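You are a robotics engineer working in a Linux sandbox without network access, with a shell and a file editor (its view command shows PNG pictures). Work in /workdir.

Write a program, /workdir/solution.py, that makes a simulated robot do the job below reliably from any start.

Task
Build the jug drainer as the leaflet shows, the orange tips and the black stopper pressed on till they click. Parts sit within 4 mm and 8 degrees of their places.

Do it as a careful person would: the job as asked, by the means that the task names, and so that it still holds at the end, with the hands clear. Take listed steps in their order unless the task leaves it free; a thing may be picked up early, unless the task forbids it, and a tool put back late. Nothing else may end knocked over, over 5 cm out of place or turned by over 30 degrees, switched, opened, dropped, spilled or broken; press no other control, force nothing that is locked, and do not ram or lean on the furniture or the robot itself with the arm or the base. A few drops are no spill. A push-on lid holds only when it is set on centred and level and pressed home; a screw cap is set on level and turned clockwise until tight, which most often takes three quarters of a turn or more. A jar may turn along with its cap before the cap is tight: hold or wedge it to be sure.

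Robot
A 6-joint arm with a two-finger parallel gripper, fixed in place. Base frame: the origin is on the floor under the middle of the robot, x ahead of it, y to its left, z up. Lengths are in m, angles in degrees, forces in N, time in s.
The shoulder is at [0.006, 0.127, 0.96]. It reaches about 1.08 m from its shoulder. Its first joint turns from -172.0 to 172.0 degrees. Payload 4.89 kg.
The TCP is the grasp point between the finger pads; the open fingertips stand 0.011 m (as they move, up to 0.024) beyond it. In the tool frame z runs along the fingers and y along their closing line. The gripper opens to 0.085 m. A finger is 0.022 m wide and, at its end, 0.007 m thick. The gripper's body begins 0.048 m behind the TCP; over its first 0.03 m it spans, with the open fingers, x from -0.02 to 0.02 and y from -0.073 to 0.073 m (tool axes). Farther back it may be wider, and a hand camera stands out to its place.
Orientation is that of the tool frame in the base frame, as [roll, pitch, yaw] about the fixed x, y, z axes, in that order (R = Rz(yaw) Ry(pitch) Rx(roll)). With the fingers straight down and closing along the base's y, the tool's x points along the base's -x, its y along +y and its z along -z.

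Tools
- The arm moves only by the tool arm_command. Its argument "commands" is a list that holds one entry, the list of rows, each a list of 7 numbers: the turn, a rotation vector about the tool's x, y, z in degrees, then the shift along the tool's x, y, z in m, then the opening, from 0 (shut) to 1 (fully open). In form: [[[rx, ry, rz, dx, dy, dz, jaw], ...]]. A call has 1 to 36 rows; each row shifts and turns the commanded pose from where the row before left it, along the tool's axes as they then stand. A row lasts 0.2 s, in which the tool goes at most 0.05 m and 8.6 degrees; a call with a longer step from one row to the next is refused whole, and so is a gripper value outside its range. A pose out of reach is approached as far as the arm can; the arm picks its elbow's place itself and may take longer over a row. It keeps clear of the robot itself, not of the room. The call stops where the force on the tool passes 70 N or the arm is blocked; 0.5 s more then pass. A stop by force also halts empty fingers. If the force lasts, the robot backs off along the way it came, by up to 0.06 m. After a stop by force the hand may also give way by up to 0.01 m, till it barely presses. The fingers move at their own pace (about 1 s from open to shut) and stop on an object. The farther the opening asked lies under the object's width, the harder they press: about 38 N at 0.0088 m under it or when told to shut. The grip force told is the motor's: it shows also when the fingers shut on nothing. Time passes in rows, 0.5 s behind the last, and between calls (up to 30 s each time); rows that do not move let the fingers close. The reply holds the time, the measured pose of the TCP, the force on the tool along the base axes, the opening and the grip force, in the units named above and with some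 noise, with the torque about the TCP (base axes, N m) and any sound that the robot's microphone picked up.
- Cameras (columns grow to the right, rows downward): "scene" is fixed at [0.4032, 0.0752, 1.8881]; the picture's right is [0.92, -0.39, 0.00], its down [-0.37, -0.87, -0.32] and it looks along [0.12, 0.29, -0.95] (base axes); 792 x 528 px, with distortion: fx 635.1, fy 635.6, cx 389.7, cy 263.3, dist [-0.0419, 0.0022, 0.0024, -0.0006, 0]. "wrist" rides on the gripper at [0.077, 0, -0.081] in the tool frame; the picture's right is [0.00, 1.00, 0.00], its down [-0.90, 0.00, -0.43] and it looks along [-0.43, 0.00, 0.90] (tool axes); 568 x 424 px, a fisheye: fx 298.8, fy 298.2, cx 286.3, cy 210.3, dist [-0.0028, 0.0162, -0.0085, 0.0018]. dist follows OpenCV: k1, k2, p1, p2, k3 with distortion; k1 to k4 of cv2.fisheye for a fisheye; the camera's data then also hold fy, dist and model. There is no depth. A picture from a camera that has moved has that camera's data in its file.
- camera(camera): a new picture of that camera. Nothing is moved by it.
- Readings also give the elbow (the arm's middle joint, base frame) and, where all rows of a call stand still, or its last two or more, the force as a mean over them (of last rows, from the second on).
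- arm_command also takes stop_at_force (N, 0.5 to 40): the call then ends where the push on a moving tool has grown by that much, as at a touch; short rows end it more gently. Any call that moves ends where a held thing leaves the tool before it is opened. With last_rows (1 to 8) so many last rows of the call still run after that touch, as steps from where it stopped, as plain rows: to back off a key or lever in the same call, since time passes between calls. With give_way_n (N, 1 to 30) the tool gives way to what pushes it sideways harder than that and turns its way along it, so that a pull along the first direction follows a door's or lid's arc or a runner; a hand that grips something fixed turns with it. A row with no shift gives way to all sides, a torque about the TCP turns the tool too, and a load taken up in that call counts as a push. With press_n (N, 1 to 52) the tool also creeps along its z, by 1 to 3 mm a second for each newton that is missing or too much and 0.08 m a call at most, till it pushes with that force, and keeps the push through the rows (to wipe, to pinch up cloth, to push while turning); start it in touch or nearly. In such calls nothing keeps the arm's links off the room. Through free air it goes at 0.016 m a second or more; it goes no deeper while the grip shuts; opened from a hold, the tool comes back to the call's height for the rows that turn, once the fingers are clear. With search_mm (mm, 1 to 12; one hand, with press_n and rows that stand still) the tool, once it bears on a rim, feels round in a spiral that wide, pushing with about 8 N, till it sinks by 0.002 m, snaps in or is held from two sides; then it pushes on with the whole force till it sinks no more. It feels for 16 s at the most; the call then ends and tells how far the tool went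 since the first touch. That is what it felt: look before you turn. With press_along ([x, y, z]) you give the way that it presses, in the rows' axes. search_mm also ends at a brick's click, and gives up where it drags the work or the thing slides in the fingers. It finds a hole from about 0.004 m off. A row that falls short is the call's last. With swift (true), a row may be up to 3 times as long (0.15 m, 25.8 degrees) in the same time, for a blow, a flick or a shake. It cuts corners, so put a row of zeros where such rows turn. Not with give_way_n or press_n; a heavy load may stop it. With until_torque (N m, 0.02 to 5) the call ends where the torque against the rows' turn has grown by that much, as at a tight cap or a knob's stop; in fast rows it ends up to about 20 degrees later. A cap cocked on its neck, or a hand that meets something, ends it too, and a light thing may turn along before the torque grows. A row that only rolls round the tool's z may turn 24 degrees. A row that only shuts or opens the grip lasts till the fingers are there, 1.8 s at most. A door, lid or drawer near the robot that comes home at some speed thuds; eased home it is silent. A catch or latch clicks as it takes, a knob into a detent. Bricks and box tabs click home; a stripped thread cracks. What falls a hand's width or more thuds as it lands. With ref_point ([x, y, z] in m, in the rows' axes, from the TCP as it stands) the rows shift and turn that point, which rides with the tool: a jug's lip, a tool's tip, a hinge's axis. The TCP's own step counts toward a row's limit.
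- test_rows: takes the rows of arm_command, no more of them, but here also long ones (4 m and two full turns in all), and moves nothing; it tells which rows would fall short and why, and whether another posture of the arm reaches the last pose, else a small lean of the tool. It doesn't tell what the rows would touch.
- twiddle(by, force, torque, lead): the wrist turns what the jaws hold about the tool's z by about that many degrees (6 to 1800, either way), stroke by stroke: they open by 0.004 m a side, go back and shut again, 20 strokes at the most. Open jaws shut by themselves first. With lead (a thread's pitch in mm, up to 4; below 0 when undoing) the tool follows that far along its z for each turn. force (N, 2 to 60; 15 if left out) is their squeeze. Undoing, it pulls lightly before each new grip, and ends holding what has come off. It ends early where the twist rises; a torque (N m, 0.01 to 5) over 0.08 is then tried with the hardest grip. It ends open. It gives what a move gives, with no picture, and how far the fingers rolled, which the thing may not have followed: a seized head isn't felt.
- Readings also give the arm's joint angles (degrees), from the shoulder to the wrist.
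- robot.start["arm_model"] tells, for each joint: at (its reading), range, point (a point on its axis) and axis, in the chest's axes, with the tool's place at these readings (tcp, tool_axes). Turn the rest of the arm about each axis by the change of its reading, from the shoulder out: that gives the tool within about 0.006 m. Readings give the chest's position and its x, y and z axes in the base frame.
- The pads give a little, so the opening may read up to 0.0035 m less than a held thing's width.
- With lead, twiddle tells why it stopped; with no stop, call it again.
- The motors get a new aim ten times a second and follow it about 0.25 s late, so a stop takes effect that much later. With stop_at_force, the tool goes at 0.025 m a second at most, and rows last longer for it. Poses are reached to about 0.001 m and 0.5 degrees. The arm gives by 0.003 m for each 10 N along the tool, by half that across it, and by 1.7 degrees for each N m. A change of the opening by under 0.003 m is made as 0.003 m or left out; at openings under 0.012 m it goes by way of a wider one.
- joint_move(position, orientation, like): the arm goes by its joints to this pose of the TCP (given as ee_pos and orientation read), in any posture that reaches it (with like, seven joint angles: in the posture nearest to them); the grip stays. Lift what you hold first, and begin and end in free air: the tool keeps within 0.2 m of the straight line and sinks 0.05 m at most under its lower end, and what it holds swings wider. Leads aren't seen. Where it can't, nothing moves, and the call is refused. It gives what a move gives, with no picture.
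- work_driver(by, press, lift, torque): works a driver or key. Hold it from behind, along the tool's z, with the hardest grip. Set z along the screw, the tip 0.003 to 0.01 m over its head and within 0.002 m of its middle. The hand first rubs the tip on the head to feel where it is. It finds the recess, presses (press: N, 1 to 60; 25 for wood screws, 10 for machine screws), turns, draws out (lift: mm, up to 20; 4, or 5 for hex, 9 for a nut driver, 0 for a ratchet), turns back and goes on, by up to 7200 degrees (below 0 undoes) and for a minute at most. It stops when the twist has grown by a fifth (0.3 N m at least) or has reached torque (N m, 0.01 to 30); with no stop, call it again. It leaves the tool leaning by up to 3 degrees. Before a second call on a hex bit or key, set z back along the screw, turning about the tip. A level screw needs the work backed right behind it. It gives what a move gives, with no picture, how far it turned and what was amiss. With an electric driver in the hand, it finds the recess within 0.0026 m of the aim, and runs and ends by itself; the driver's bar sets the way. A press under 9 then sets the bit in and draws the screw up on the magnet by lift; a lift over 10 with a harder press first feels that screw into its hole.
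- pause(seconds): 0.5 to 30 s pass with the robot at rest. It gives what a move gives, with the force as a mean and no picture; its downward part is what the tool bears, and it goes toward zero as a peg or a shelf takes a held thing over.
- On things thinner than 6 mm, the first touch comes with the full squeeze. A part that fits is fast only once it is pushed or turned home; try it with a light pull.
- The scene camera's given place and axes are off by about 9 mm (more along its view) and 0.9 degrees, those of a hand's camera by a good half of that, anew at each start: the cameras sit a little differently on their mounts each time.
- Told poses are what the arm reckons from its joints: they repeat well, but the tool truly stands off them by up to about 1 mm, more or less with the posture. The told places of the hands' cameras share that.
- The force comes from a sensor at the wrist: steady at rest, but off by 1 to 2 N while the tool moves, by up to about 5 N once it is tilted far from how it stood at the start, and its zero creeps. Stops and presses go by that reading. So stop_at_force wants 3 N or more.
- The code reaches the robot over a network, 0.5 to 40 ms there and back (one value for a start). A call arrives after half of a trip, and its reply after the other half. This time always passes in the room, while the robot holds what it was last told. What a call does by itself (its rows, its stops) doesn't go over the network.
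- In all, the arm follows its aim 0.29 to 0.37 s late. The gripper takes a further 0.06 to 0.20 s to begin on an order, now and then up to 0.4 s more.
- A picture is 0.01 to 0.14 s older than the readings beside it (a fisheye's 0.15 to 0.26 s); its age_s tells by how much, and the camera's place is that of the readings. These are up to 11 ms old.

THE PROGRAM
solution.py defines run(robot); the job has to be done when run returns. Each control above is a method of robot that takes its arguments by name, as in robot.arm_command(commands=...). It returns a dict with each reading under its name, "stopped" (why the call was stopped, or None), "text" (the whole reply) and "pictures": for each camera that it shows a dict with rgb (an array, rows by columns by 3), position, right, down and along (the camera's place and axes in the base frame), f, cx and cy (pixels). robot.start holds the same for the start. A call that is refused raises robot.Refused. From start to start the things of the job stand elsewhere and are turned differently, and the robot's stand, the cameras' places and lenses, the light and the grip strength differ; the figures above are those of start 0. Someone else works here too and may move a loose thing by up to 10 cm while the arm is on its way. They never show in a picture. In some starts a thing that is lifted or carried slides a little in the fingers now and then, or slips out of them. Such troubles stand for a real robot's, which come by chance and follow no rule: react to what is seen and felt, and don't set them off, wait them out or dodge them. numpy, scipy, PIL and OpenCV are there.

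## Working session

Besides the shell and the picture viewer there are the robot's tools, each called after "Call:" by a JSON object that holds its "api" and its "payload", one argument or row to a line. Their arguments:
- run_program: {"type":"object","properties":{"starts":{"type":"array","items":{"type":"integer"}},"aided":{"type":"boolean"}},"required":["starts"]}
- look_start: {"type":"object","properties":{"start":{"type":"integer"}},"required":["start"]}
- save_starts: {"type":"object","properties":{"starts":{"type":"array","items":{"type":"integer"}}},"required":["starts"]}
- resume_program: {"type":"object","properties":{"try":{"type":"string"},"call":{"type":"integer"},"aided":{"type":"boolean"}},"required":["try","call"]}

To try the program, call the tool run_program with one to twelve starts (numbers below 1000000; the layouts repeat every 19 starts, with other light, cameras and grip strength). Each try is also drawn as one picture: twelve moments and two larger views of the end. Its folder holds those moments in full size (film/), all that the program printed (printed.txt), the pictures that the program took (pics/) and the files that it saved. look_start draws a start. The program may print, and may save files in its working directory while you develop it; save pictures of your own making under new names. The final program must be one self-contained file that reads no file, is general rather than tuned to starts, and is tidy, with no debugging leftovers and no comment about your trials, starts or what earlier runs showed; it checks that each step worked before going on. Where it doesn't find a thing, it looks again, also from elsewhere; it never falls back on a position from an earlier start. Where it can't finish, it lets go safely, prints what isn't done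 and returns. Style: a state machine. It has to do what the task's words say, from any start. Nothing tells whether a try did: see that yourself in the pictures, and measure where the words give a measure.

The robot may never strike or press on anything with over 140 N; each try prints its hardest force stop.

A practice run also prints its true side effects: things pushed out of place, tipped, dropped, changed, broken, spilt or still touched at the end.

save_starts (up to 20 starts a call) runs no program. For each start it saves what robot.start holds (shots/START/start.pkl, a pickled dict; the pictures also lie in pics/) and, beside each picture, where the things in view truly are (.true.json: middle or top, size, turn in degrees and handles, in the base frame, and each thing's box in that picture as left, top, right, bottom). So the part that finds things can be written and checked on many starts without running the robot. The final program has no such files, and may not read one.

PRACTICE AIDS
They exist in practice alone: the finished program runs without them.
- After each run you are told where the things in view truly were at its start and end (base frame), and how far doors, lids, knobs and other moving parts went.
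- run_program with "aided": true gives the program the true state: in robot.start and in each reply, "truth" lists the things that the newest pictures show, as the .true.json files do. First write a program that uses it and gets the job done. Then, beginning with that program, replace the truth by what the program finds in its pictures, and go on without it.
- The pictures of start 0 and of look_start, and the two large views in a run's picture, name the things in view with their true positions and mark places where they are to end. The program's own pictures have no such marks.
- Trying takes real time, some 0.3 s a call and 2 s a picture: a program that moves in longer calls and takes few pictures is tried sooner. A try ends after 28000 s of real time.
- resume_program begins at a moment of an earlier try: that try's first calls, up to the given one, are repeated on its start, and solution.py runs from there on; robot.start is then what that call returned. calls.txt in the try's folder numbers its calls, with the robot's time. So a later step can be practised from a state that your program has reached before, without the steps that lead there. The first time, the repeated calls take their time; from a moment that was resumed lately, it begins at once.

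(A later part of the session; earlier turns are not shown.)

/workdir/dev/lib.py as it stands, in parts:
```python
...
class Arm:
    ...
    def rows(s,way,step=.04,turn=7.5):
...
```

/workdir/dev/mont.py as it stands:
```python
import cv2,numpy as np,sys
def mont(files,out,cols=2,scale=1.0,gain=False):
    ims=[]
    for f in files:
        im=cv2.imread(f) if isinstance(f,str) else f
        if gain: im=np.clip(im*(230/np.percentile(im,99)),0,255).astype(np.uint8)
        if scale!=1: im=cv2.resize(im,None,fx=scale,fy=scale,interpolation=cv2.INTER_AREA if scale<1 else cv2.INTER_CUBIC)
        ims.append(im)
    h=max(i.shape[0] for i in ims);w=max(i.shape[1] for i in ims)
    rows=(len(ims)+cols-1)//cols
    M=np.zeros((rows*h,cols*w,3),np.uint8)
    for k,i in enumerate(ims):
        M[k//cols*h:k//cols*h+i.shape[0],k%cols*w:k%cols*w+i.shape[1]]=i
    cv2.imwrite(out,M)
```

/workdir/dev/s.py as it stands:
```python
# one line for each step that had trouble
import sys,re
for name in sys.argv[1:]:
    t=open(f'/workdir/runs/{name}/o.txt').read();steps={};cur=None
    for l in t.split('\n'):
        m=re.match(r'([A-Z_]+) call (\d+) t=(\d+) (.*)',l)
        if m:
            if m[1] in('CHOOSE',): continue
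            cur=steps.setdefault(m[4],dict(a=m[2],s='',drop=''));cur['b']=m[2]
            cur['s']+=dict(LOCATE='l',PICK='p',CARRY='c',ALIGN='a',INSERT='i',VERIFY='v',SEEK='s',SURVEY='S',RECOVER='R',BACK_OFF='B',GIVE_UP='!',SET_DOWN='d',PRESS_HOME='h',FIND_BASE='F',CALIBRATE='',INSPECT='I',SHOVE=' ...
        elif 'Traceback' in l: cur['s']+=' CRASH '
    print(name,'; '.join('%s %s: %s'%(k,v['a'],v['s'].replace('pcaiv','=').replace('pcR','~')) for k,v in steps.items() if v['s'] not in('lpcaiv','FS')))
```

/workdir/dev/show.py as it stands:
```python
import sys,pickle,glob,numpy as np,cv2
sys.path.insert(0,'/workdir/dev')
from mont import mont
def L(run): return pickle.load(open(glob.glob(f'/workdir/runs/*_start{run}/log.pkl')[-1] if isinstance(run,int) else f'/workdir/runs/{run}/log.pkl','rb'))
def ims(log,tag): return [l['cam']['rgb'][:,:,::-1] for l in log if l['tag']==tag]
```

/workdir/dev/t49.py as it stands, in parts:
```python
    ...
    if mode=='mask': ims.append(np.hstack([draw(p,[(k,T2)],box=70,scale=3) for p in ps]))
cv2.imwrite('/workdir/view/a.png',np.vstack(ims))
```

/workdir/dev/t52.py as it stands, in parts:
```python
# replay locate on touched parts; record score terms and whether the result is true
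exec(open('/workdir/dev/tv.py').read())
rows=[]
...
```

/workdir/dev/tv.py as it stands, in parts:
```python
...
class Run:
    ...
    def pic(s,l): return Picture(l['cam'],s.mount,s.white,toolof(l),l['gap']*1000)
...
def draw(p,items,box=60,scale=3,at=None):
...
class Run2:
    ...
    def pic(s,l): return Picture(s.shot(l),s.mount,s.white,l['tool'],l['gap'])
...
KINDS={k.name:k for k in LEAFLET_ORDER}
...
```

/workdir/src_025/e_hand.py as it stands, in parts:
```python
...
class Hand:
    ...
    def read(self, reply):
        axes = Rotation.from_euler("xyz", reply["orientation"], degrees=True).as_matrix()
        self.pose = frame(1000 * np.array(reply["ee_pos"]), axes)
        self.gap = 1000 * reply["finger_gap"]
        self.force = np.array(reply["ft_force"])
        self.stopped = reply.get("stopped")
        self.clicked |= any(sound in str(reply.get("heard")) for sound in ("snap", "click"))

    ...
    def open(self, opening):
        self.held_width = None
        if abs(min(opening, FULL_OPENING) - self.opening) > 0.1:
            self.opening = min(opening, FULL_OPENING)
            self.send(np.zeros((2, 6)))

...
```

Call:
{"api": "run_program", "payload": {
  "starts": [75,76,77,78,79,80,81]
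}}

```text
start 75: the program ran to its end; ended at 1151 s after 629 calls; force stops 0; side effects: none; picture: runs/025_start75/film.png
truly, at the start (base frame, m): jug drainer base middle [0.557, 0.561, 0.732], turned -45.0 degrees; jug post middle [0.304, 0.913, 0.794], turned -142.0 degrees; splash collar middle [0.249, 0.87, 0.724], turned -142.0 degrees; lid hoop middle [0.781, 0.259, 0.764], turned 141.0 degrees; jug post middle [0.357, 0.845, 0.794], turned -142.0 degrees; splash collar middle [0.302, 0.802, 0.724], turned -142.0 degrees; lid hoop middle [0.735, 0.296, 0.764], turned 141.0 degrees; jug post middle [0.41, 0.778, 0.794], turned -142.0 degrees; splash collar middle [0.355, 0.734, 0.724], turned -142.0 degrees; lid hoop middle [0.688, 0.334, 0.764], turned 141.0 degrees; drain disc middle [0.825, 0.178, 0.732], turned -3.0 degrees; spoon holder middle [0.764, 0.409, 0.754], turned 51.0 degrees; holder divider middle [0.834, 0.352, 0.764], turned 141.0 degrees; post tip middle [0.191, 0.824, 0.73], turned -142.0 degrees; post tip middle [0.244, 0.756, 0.73], turned -142.0 degrees; post tip middle [0.297, 0.689, 0.73], turned -142.0 degrees
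truly, at the end (base frame, m): jug drainer base middle [0.557, 0.56, 0.732], turned -45.0 degrees; jug post middle [0.504, 0.675, 0.805], turned -143.0 degrees; splash collar middle [0.504, 0.675, 0.759], turned -150.0 degrees; lid hoop middle [0.461, 0.579, 0.775], turned 135.0 degrees; jug post middle [0.588, 0.592, 0.805], turned -140.0 degrees; splash collar middle [0.589, 0.592, 0.759], turned -147.0 degrees; lid hoop middle [0.434, 0.604, 0.775], turned 136.0 degrees; jug post middle [0.673, 0.509, 0.805], turned -140.0 degrees; splash collar middle [0.672, 0.509, 0.759], turned -140.0 degrees; lid hoop middle [0.411, 0.628, 0.775], turned 135.0 degrees; drain disc middle [0.51, 0.531, 0.743], turned -10.0 degrees; spoon holder middle [0.573, 0.469, 0.765], turned 135.0 degrees; holder divider middle [0.573, 0.469, 0.779], turned 135.0 degrees; post tip middle [0.504, 0.675, 0.881], turned -135.0 degrees; post tip middle [0.588, 0.592, 0.881], turned -89.0 degrees; post tip middle [0.673, 0.509, 0.881], turned -176.0 degrees
The jug drainer is built.

start 76: the program ran to its end; ended at 1113 s after 616 calls; force stops 0; side effects: none; picture: runs/025_start76/film.png
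truly, at the start (base frame, m): jug drainer base middle [0.41, 0.556, 0.732], turned -45.0 degrees; jug post middle [0.158, 0.912, 0.794], turned -132.0 degrees; splash collar middle [0.111, 0.86, 0.724], turned -132.0 degrees; lid hoop middle [0.626, 0.267, 0.764], turned 130.0 degrees; jug post middle [0.222, 0.855, 0.794], turned -132.0 degrees; splash collar middle [0.176, 0.802, 0.724], turned -132.0 degrees; lid hoop middle [0.588, 0.313, 0.764], turned 130.0 degrees; jug post middle [0.286, 0.797, 0.794], turned -132.0 degrees; splash collar middle [0.24, 0.745, 0.724], turned -132.0 degrees; lid hoop middle [0.55, 0.36, 0.764], turned 130.0 degrees; drain disc middle [0.685, 0.155, 0.729], turned 107.0 degrees; spoon holder middle [0.639, 0.418, 0.754], turned 40.0 degrees; holder divider middle [0.697, 0.348, 0.764], turned 130.0 degrees; post tip middle [0.062, 0.804, 0.73], turned -132.0 degrees; post tip middle [0.126, 0.747, 0.73], turned -132.0 degrees; post tip middle [0.191, 0.69, 0.73], turned -132.0 degrees
truly, at the end (base frame, m): jug drainer base middle [0.41, 0.556, 0.732], turned -45.0 degrees; jug post middle [0.358, 0.67, 0.805], turned -133.0 degrees; splash collar middle [0.358, 0.67, 0.759], turned -166.0 degrees; lid hoop middle [0.317, 0.572, 0.775], turned 135.0 degrees; jug post middle [0.442, 0.588, 0.805], turned -134.0 degrees; splash collar middle [0.441, 0.588, 0.759], turned -135.0 degrees; lid hoop middle [0.288, 0.601, 0.775], turned 135.0 degrees; jug post middle [0.525, 0.504, 0.805], turned -142.0 degrees; splash collar middle [0.526, 0.504, 0.759], turned -161.0 degrees; lid hoop middle [0.262, 0.627, 0.775], turned 135.0 degrees; drain disc middle [0.363, 0.526, 0.743], turned 143.0 degrees; spoon holder middle [0.426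, 0.464, 0.765], turned -45.0 degrees; holder divider middle [0.426, 0.465, 0.779], turned 135.0 degrees; post tip middle [0.358, 0.67, 0.881], turned -138.0 degrees; post tip middle [0.442, 0.588, 0.881], turned -128.0 degrees; post tip middle [0.525, 0.504, 0.881], turned -138.0 degrees
The jug drainer is built.

start 77: the program ran to its end; ended at 1079 s after 582 calls; force stops 0; side effects: none; picture: runs/025_start77/film.png
truly, at the start (base frame, m): jug drainer base middle [0.455, 0.374, 0.732], turned -41.0 degrees; jug post middle [0.16, 0.736, 0.794], turned -132.0 degrees; splash collar middle [0.113, 0.685, 0.724], turned -132.0 degrees; lid hoop middle [0.665, 0.085, 0.764], turned 135.0 degrees; jug post middle [0.224, 0.679, 0.794], turned -132.0 degrees; splash collar middle [0.177, 0.627, 0.724], turned -132.0 degrees; lid hoop middle [0.622, 0.127, 0.764], turned 135.0 degrees; jug post middle [0.287, 0.621, 0.794], turned -132.0 degrees; splash collar middle [0.24, 0.569, 0.724], turned -132.0 degrees; lid hoop middle [0.58, 0.17, 0.764], turned 135.0 degrees; drain disc middle [0.763, 0.02, 0.731], turned -134.0 degrees; spoon holder middle [0.663, 0.236, 0.754], turned 45.0 degrees; holder divider middle [0.727, 0.172, 0.764], turned 135.0 degrees; post tip middle [0.063, 0.63, 0.73], turned -132.0 degrees; post tip middle [0.127, 0.572, 0.73], turned -132.0 degrees; post tip middle [0.191, 0.514, 0.73], turned -132.0 degrees
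truly, at the end (base frame, m): jug drainer base middle [0.455, 0.374, 0.732], turned -41.0 degrees; jug post middle [0.395, 0.485, 0.805], turned -139.0 degrees; splash collar middle [0.395, 0.485, 0.759], turned -133.0 degrees; lid hoop middle [0.358, 0.386, 0.775], turned 139.0 degrees; jug post middle [0.484, 0.407, 0.805], turned -134.0 degrees; splash collar middle [0.485, 0.407, 0.759], turned -141.0 degrees; lid hoop middle [0.33, 0.411, 0.775], turned 139.0 degrees; jug post middle [0.573, 0.33, 0.805], turned -146.0 degrees; splash collar middle [0.573, 0.331, 0.759], turned -163.0 degrees; lid hoop middle [0.304, 0.433, 0.776], turned 139.0 degrees; drain disc middle [0.411, 0.341, 0.743], turned -100.0 degrees; spoon holder middle [0.477, 0.283, 0.765], turned -40.0 degrees; holder divider middle [0.477, 0.283, 0.779], turned 140.0 degrees; post tip middle [0.395, 0.485, 0.881], turned -139.0 degrees; post tip middle [0.484, 0.407, 0.881], turned -135.0 degrees; post tip middle [0.573, 0.33, 0.881], turned -145.0 degrees
The jug drainer is built.

start 78: the program ran to its end; ended at 1325 s after 677 calls; force stops 0; side effects: none; picture: runs/025_start78/film.png
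truly, at the start (base frame, m): jug drainer base middle [0.531, 0.514, 0.732], turned -46.0 degrees; jug post middle [0.221, 0.876, 0.794], turned -133.0 degrees; splash collar middle [0.174, 0.825, 0.724], turned -133.0 degrees; lid hoop middle [0.732, 0.214, 0.764], turned 132.0 degrees; jug post middle [0.284, 0.818, 0.794], turned -133.0 degrees; splash collar middle [0.237, 0.766, 0.724], turned -133.0 degrees; lid hoop middle [0.692, 0.258, 0.764], turned 132.0 degrees; jug post middle [0.348, 0.76, 0.794], turned -133.0 degrees; splash collar middle [0.301, 0.708, 0.724], turned -133.0 degrees; lid hoop middle [0.651, 0.302, 0.764], turned 132.0 degrees; drain disc middle [0.838, 0.151, 0.73], turned -108.0 degrees; spoon holder middle [0.738, 0.365, 0.754], turned 42.0 degrees; holder divider middle [0.799, 0.298, 0.764], turned 132.0 degrees; post tip middle [0.124, 0.77, 0.73], turned -133.0 degrees; post tip middle [0.187, 0.712, 0.73], turned -133.0 degrees; post tip middle [0.251, 0.654, 0.73], turned -133.0 degrees
truly, at the end (base frame, m): jug drainer base middle [0.531, 0.512, 0.732], turned -46.0 degrees; jug post middle [0.482, 0.628, 0.805], turned -141.0 degrees; splash collar middle [0.482, 0.628, 0.759], turned -145.0 degrees; lid hoop middle [0.418, 0.487, 0.731], turned 62.0 degrees; jug post middle [0.564, 0.544, 0.805], turned -133.0 degrees; splash collar middle [0.564, 0.543, 0.759], turned -151.0 degrees; lid hoop middle [0.413, 0.557, 0.775], turned 134.0 degrees; jug post middle [0.646, 0.459, 0.805], turned -129.0 degrees; splash collar middle [0.646, 0.459, 0.759], turned -136.0 degrees; lid hoop middle [0.384, 0.586, 0.775], turned 134.0 degrees; drain disc middle [0.838, 0.151, 0.73], turned -108.0 degrees; spoon holder middle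 [0.738, 0.365, 0.754], turned 42.0 degrees; holder divider middle [0.799, 0.298, 0.764], turned 132.0 degrees; post tip middle [0.482, 0.628, 0.881], turned -135.0 degrees; post tip middle [0.564, 0.544, 0.881], turned -136.0 degrees; post tip middle [0.646, 0.459, 0.881], turned -143.0 degrees
Not done: hoop 3, stopper 1, drain disc 1, spoon holder 1, divider 1

start 79: the program ran to its end; ended at 929 s after 494 calls; force stops 0; side effects: none; picture: runs/025_start79/film.png
truly, at the start (base frame, m): jug drainer base middle [0.373, 0.435, 0.732], turned -40.0 degrees; jug post middle [0.109, 0.812, 0.794], turned -143.0 degrees; splash collar middle [0.053, 0.77, 0.724], turned -143.0 degrees; lid hoop middle [0.594, 0.156, 0.764], turned 135.0 degrees; jug post middle [0.161, 0.743, 0.794], turned -143.0 degrees; splash collar middle [0.105, 0.701, 0.724], turned -143.0 degrees; lid hoop middle [0.552, 0.198, 0.764], turned 135.0 degrees; jug post middle [0.213, 0.675, 0.794], turned -143.0 degrees; splash collar middle [0.157, 0.633, 0.724], turned -143.0 degrees; lid hoop middle [0.509, 0.24, 0.764], turned 135.0 degrees; drain disc middle [0.687, 0.067, 0.728], turned 177.0 degrees; spoon holder middle [0.593, 0.307, 0.754], turned 45.0 degrees; holder divider middle [0.657, 0.243, 0.764], turned 135.0 degrees; post tip middle [-0.006, 0.725, 0.73], turned -143.0 degrees; post tip middle [0.046, 0.657, 0.73], turned -143.0 degrees; post tip middle [0.098, 0.588, 0.73], turned -143.0 degrees
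truly, at the end (base frame, m): jug drainer base middle [0.372, 0.435, 0.732], turned -40.0 degrees; jug post middle [0.31, 0.545, 0.805], turned -150.0 degrees; splash collar middle [0.31, 0.544, 0.759], turned -156.0 degrees; lid hoop middle [0.276, 0.446, 0.775], turned 140.0 degrees; jug post middle [0.401, 0.47, 0.805], turned -151.0 degrees; splash collar middle [0.402, 0.47, 0.759], turned -141.0 degrees; lid hoop middle [0.247, 0.469, 0.775], turned 141.0 degrees; jug post middle [0.492, 0.394, 0.805], turned -150.0 degrees; splash collar middle [0.492, 0.395, 0.759], turned -150.0 degrees; lid hoop middle [0.218, 0.492, 0.775], turned 140.0 degrees; drain disc middle [0.328, 0.401, 0.743], turned -160.0 degrees; spoon holder middle [0.397, 0.346, 0.765], turned -39.0 degrees; holder divider middle [0.397, 0.346, 0.779], turned 141.0 degrees; post tip middle [0.31, 0.545, 0.881], turned -136.0 degrees; post tip middle [0.401, 0.47, 0.881], turned -152.0 degrees; post tip middle [0.492, 0.394, 0.881], turned -165.0 degrees
The jug drainer is built.

start 80: the program ran to its end; ended at 1187 s after 654 calls; force stops 0; side effects: none; picture: runs/025_start80/film.png
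truly, at the start (base frame, m): jug drainer base middle [0.532, 0.378, 0.732], turned -43.0 degrees; jug post middle [0.246, 0.757, 0.794], turned -139.0 degrees; splash collar middle [0.194, 0.71, 0.724], turned -139.0 degrees; lid hoop middle [0.74, 0.078, 0.764], turned 134.0 degrees; jug post middle [0.303, 0.692, 0.794], turned -139.0 degrees; splash collar middle [0.251, 0.646, 0.724], turned -139.0 degrees; lid hoop middle [0.698, 0.121, 0.764], turned 134.0 degrees; jug post middle [0.36, 0.628, 0.794], turned -139.0 degrees; splash collar middle [0.307, 0.581, 0.724], turned -139.0 degrees; lid hoop middle [0.656, 0.164, 0.764], turned 134.0 degrees; drain disc middle [0.85, -0.037, 0.723], turned -120.0 degrees; spoon holder middle [0.74, 0.229, 0.754], turned 44.0 degrees; holder divider middle [0.803, 0.165, 0.764], turned 134.0 degrees; post tip middle [0.138, 0.661, 0.73], turned -139.0 degrees; post tip middle [0.195, 0.597, 0.73], turned -139.0 degrees; post tip middle [0.252, 0.532, 0.73], turned -139.0 degrees
truly, at the end (base frame, m): jug drainer base middle [0.532, 0.378, 0.732], turned -43.0 degrees; jug post middle [0.476, 0.491, 0.805], turned -150.0 degrees; splash collar middle [0.476, 0.491, 0.759], turned -151.0 degrees; lid hoop middle [0.436, 0.393, 0.775], turned 138.0 degrees; jug post middle [0.563, 0.411, 0.805], turned 9.0 degrees; splash collar middle [0.563, 0.411, 0.759], turned -148.0 degrees; lid hoop middle [0.411, 0.416, 0.776], turned 137.0 degrees; jug post middle [0.649, 0.331, 0.805], turned -144.0 degrees; splash collar middle [0.65, 0.332, 0.759], turned -129.0 degrees; lid hoop middle [0.382, 0.442, 0.775], turned 137.0 degrees; drain disc middle [0.487, 0.346, 0.743], turned -134.0 degrees; spoon holder middle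 [0.552, 0.287, 0.765], turned -42.0 degrees; holder divider middle [0.553, 0.287, 0.779], turned 138.0 degrees; post tip middle [0.476, 0.491, 0.881], turned 175.0 degrees; post tip middle [0.563, 0.411, 0.881], turned -142.0 degrees; post tip middle [0.649, 0.331, 0.881], turned -148.0 degrees
The jug drainer is built.

start 81: the program ran to its end; ended at 1104 s after 597 calls; force stops 0; side effects: none; picture: runs/025_start81/film.png
truly, at the start (base frame, m): jug drainer base middle [0.424, 0.492, 0.732], turned -45.0 degrees; jug post middle [0.142, 0.828, 0.794], turned -130.0 degrees; splash collar middle [0.098, 0.774, 0.724], turned -130.0 degrees; lid hoop middle [0.626, 0.181, 0.764], turned 124.0 degrees; jug post middle [0.208, 0.772, 0.794], turned -130.0 degrees; splash collar middle [0.164, 0.719, 0.724], turned -130.0 degrees; lid hoop middle [0.593, 0.231, 0.764], turned 124.0 degrees; jug post middle [0.274, 0.717, 0.794], turned -130.0 degrees; splash collar middle [0.229, 0.664, 0.724], turned -130.0 degrees; lid hoop middle [0.56, 0.281, 0.764], turned 124.0 degrees; drain disc middle [0.717, 0.112, 0.732], turned 120.0 degrees; spoon holder middle [0.654, 0.33, 0.754], turned 34.0 degrees; holder divider middle [0.705, 0.254, 0.764], turned 124.0 degrees; post tip middle [0.05, 0.717, 0.73], turned -130.0 degrees; post tip middle [0.116, 0.662, 0.73], turned -130.0 degrees; post tip middle [0.182, 0.607, 0.73], turned -130.0 degrees
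truly, at the end (base frame, m): jug drainer base middle [0.424, 0.492, 0.732], turned -45.0 degrees; jug post middle [0.373, 0.608, 0.805], turned -71.0 degrees; splash collar middle [0.373, 0.608, 0.759], turned -138.0 degrees; lid hoop middle [0.328, 0.512, 0.775], turned 135.0 degrees; jug post middle [0.456, 0.524, 0.805], turned -145.0 degrees; splash collar middle [0.456, 0.523, 0.759], turned -140.0 degrees; lid hoop middle [0.303, 0.538, 0.775], turned 135.0 degrees; jug post middle [0.539, 0.44, 0.805], turned -133.0 degrees; splash collar middle [0.539, 0.44, 0.759], turned -177.0 degrees; lid hoop middle [0.274, 0.567, 0.775], turned 135.0 degrees; drain disc middle [0.377, 0.462, 0.743], turned 120.0 degrees; spoon holder middle [0.439, 0.401, 0.765], turned -45.0 degrees; holder divider middle [0.439, 0.401, 0.779], turned 135.0 degrees; post tip middle [0.373, 0.608, 0.881], turned -130.0 degrees; post tip middle [0.456, 0.524, 0.881], turned -128.0 degrees; post tip middle [0.539, 0.44, 0.881], turned -138.0 degrees
The jug drainer is built.
```

```bash
cd /workdir; export OMP_NUM_THREADS=1 OPENBLAS_NUM_THREADS=1; python dev/s.py 025_start{75..81}; python dev/v.py 025_start78 330 1000 | cut -c1-900 | head -50
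```

```text
025_start75 orange tip 1 251: lpcaihslpdlpdl=I; hoop 0 392: l~sl=I; divider 0 590: lpcaiaivI
025_start76 collar 0 125: l~slpl=I; collar 2 213: l~sl~sl=I; orange tip 2 354: lpRsl=I; hoop 2 465: lpcaiaiv; divider 0 581: l=I
025_start77 collar 0 127: l~sl=I; orange tip 1 277: lplsl=I; hoop 2 411: lpcaiaiv; stopper 0 442: lpdl=I; divider 0 545: lpcaiaivI
025_start78 collar 1 151: l~sl=I; hoop 2 387: l~slpNIlpIlpIlpIlslsSsSsSsSsS!
025_start79 divider 0 461: l=I
025_start80 post 1 71: l~BIlslpcaiaivI; collar 0 180: lpIlsl=I; orange tip 2 364: lpcaiaihsl=I; divider 0 612: lpcaiaivI
025_start81 post 2 100: l~sl=I; collar 0 160: l~sl=I; collar 1 216: lpIlsl=I; divider 0 562: l=I

hoop 0: |LOCAT332 [236.4 -58.6 54.5] tilt 1 |PICK336 c0.3T w 58 lean 1->0 gap 57.6 [0. -0. 62.9] |CARRY343 |ALIGN346 slip [-0.2 -0. 1.5] [-0.1 2.4 0. ] goal z 793.9 |INSER348 F z 795.5 > 350 {P8, } {} [-0.4, -0.9, 7.5] z 795.3 |VERIF353 [-155.3 -53.7 63.6] tilt 0 seat 0
hoop 1: |LOCAT359 [296.3 -60.2 54.5] tilt 1 |PICK363 c0.3T w 58 lean 1->0 gap 57.6 [-0. 0. 64.4] |CARRY370 |ALIGN373 slip [-0.6 -0.7 -15.5] [-1.8 1.7 -0. ] goal z 812.4 |INSER377 F z 813.3 > 379 {P8, } {} [-0.5, -1.0, 7.9] z 813.3 |VERIF382 [-115.7 -53.3 63.5] tilt 4 seat 1
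hoop 2: |LOCAT387 [356.2 -61.9 54.5] tilt 0 |PICK391 c0.3T w 58 lean 0->0 gap 57.6 [0. 0. 64.] |CARRY398 > 400 {} {'the held thing left the tool'} [0.3, -0.6, 0.9] z 832.4 EXC Slipped err [435. 535.7 832.4] self.carry_to(shift((self.kind.entry - self.kind.let_go + 20) * Z) @ s |RECOV400 |SEEK403 [-59.5 -60.9 26.6] tilt 93
hoop 2: |LOCAT411 [-59.3 -62. 24.6] tilt 90 |PICK418 c18.5F w 6 lean 22->22 gap 85.1 [-25.2 26. 0.2] |SHOVE418
hoop 2: |INSPE425
hoop 2: |LOCAT433 [-51.8 -85.3 27.9] tilt 89 |PICK440 c8.9F w 6 lean 2->2 gap 18.8 [-22.7 26. 53.3]
hoop 2: |INSPE450
hoop 2: |LOCAT458 [-59.6 -97.4 18.6] tilt 88 |PICK466 c10.5F w 6 lean 16->10 gap 18.8 [-21. 26. 61.1]
hoop 2: |INSPE478
hoop 2: |LOCAT486 [-58.8 -98. 20.7] tilt 86 |PICK493 c11.0F w 12 lean 37->23 gap 24.9 [-21.1 16.7 85. ]
hoop 2: |INSPE503
hoop 2: |LOCAT511 [-58.8 -98. 20.7] tilt 86 |SEEK518 [-59.9 -104.6 35.5] tilt 105
hoop 2: |LOCAT525 [-59.9 -104.6 35.5] tilt 105 |SEEK532
hoop 2: |SURVE539 |SEEK560
hoop 2: |SURVE567 |SEEK588
hoop 2: |SURVE597 |SEEK618
hoop 2: |SURVE625 |SEEK646
hoop 2: |SURVE655 |GIVE_676
```

```bash
cd /workdir; grep -c DROPPED runs/025_start*/o.txt | head -3; for r in 014 016 020 022 023 024 025; do echo -n "$r: "; for d in runs/${r}_start*; do echo -n "$(grep -c 'left the tool' $d/o.txt)/$(grep -c 'EXC Slipped' $d/o.txt)/$(grep -c DROPPED $d/o.txt) "; done; echo; done; grep -h -B3 'left the tool' runs/025_start*/o.txt | grep -E "^[A-Z]+|left" | cut -c1-150
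```

```text
runs/025_start75/o.txt:0
runs/025_start76/o.txt:0
runs/025_start77/o.txt:0
014: 1/1/0 0/0/0 4/3/0 0/0/0 1/1/0 0/0/0 
016: 0/0/0 // 0/0/0 // // // // 0/0/0 // // 0/0/0 // 
020: 0/0/0 0/0/0 2/2/2 5/10/5 0/2/2 2/9/7 2/4/3 
022: 0/0/0 1/1/0 0/0/0 0/0/0 0/0/0 0/0/0 0/0/0 
023: 0/4/4 0/5/5 0/3/3 0/3/3 0/7/7 0/4/4 3/6/3 
024: 0/1/1 0/2/2 0/1/1 0/5/5 0/3/3 0/2/2 0/0/0 
025: 1/1/0 4/4/0 1/1/0 2/2/0 0/0/0 0/1/0 2/2/0 
PICK call 396 t=714 hoop 0
CARRY call 403 t=731 hoop 0
   > 404 {} {'stopped': 'stopped in row 3: the held thing left the tool; the commanded pose is now the measured one'} [0.0, 0.7, -0.2] z 832.5
PICK call 129 t=248 collar 0
CARRY call 136 t=262 collar 0
   > 137 {} {'stopped': 'stopped in row 9: the held thing left the tool; the commanded pose is now the measured one', 'heard': 'thud'} [0.5, -0.1, -0.
PICK call 219 t=403 collar 2
CARRY call 226 t=416 collar 2
   > 228 {} {'stopped': 'stopped in row 5: the held thing left the tool; the commanded pose is now the measured one'} [0.5, 0.6, -0.6] z 805.9
PICK call 243 t=441 collar 2
CARRY call 250 t=454 collar 2
   > 252 {} {'stopped': 'stopped in row 9: the held thing left the tool; the commanded pose is now the measured one'} [0.6, -0.5, -0.3] z 843.0
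   > 365 {} {'stopped': 'stopped in row 5: the held thing left the tool; the commanded pose is now the measured one'} [0.7, 0.3, -1.0] z 766.5
PICK call 131 t=250 collar 0
CARRY call 138 t=264 collar 0
   > 140 {} {'stopped': 'stopped in row 19: the held thing left the tool; the commanded pose is now the measured one', 'heard': 'thud'} [-0.1, 0.2, 0.
PICK call 158 t=291 collar 1
CARRY call 165 t=304 collar 1
   > 166 {} {'stopped': 'stopped in row 6: the held thing left the tool; the commanded pose is now the measured one', 'heard': 'thud'} [0.6, -0.9, 0.8
PICK call 391 t=687 hoop 2
CARRY call 398 t=704 hoop 2
   > 400 {} {'stopped': 'stopped in row 23: the held thing left the tool; the commanded pose is now the measured one'} [0.3, -0.6, 0.9] z 832.4
PICK call 104 t=200 post 2
CARRY call 111 t=216 post 2
   > 113 {} {'stopped': 'stopped in row 14: the held thing left the tool; the commanded pose is now the measured one'} [0.0, -0.7, 0.5] z 892.9
CARRY call 171 t=326 collar 0
   > 172 {} {'stopped': 'stopped in row 10: the held thing left the tool; the commanded pose is now the measured one', 'heard': 'thud'} [-0.2, -0.2, -grep: runs/016_start29/o.txt: No such file or directory
grep: runs/016_start29/o.txt: No such file or directory
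grep: runs/016_start29/o.txt: No such file or directory
grep: runs/016_start31/o.txt: No such file or directory
grep: runs/016_start31/o.txt: No such file or directory
grep: runs/016_start31/o.txt: No such file or directory
grep: runs/016_start32/o.txt: No such file or directory
grep: runs/016_start32/o.txt: No such file or directory
grep: runs/016_start32/o.txt: No such file or directory
grep: runs/016_start33/o.txt: No such file or directory
grep: runs/016_start33/o.txt: No such file or directory
grep: runs/016_start33/o.txt: No such file or directory
grep: runs/016_start34/o.txt: No such file or directory
grep: runs/016_start34/o.txt: No such file or directory
grep: runs/016_start34/o.txt: No such file or directory
grep: runs/016_start36/o.txt: No such file or directory
grep: runs/016_start36/o.txt: No such file or directory
grep: runs/016_start36/o.txt: No such file or directory
grep: runs/016_start37/o.txt: No such file or directory
grep: runs/016_start37/o.txt: No such file or directory
grep: runs/016_start37/o.txt: No such file or directory
grep: runs/016_start39/o.txt: No such file or directory
grep: runs/016_start39/o.txt: No such file or directory
grep: runs/016_start39/o.txt: No such file or directory
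```

```bash
cd /workdir; export OMP_NUM_THREADS=1 OPENBLAS_NUM_THREADS=1; cat > dev/t54.py <<'EOF'
# show locate pictures with the pose that came out: RUN call...
exec(open('/workdir/dev/tv.py').read())
r=Run2(sys.argv[1]);S=[l for l in r.log if l['tag']=='state'];rows=[]
for c in sys.argv[2:]:
    s,n=[(s,n) for s,n in zip(S,S[1:]) if s['call']>=int(c) and s['name'] in('locate','seek','verify')][0]
    ls=[l for l in r.log if l['tag']==s['name'] and s['call']<l['call']<=n['call']][:3];d=n['snap'];part=d['parts'][d['part']];k=KINDS[part['kind']]
    T=part['pose'] if part['pose'] is not None else s['snap']['parts'][d['part']]['pose']
    ims=[draw(r.pic(l),[(k,T)],box=100,scale=2) for l in ls];ims+=[ims[0]*0]*(3-len(ims));cv2.putText(ims[0],'%d %s'%(s['call'],s['name']),(5,20),0,.7,(0,0,255),2);rows.append(np.hstack(ims))
cv2.imwrite('/workdir/view/a.png',np.vstack(rows))
EOF
python dev/t54.py 025_start78 411 433 458 486
```

```text
(no output)
```

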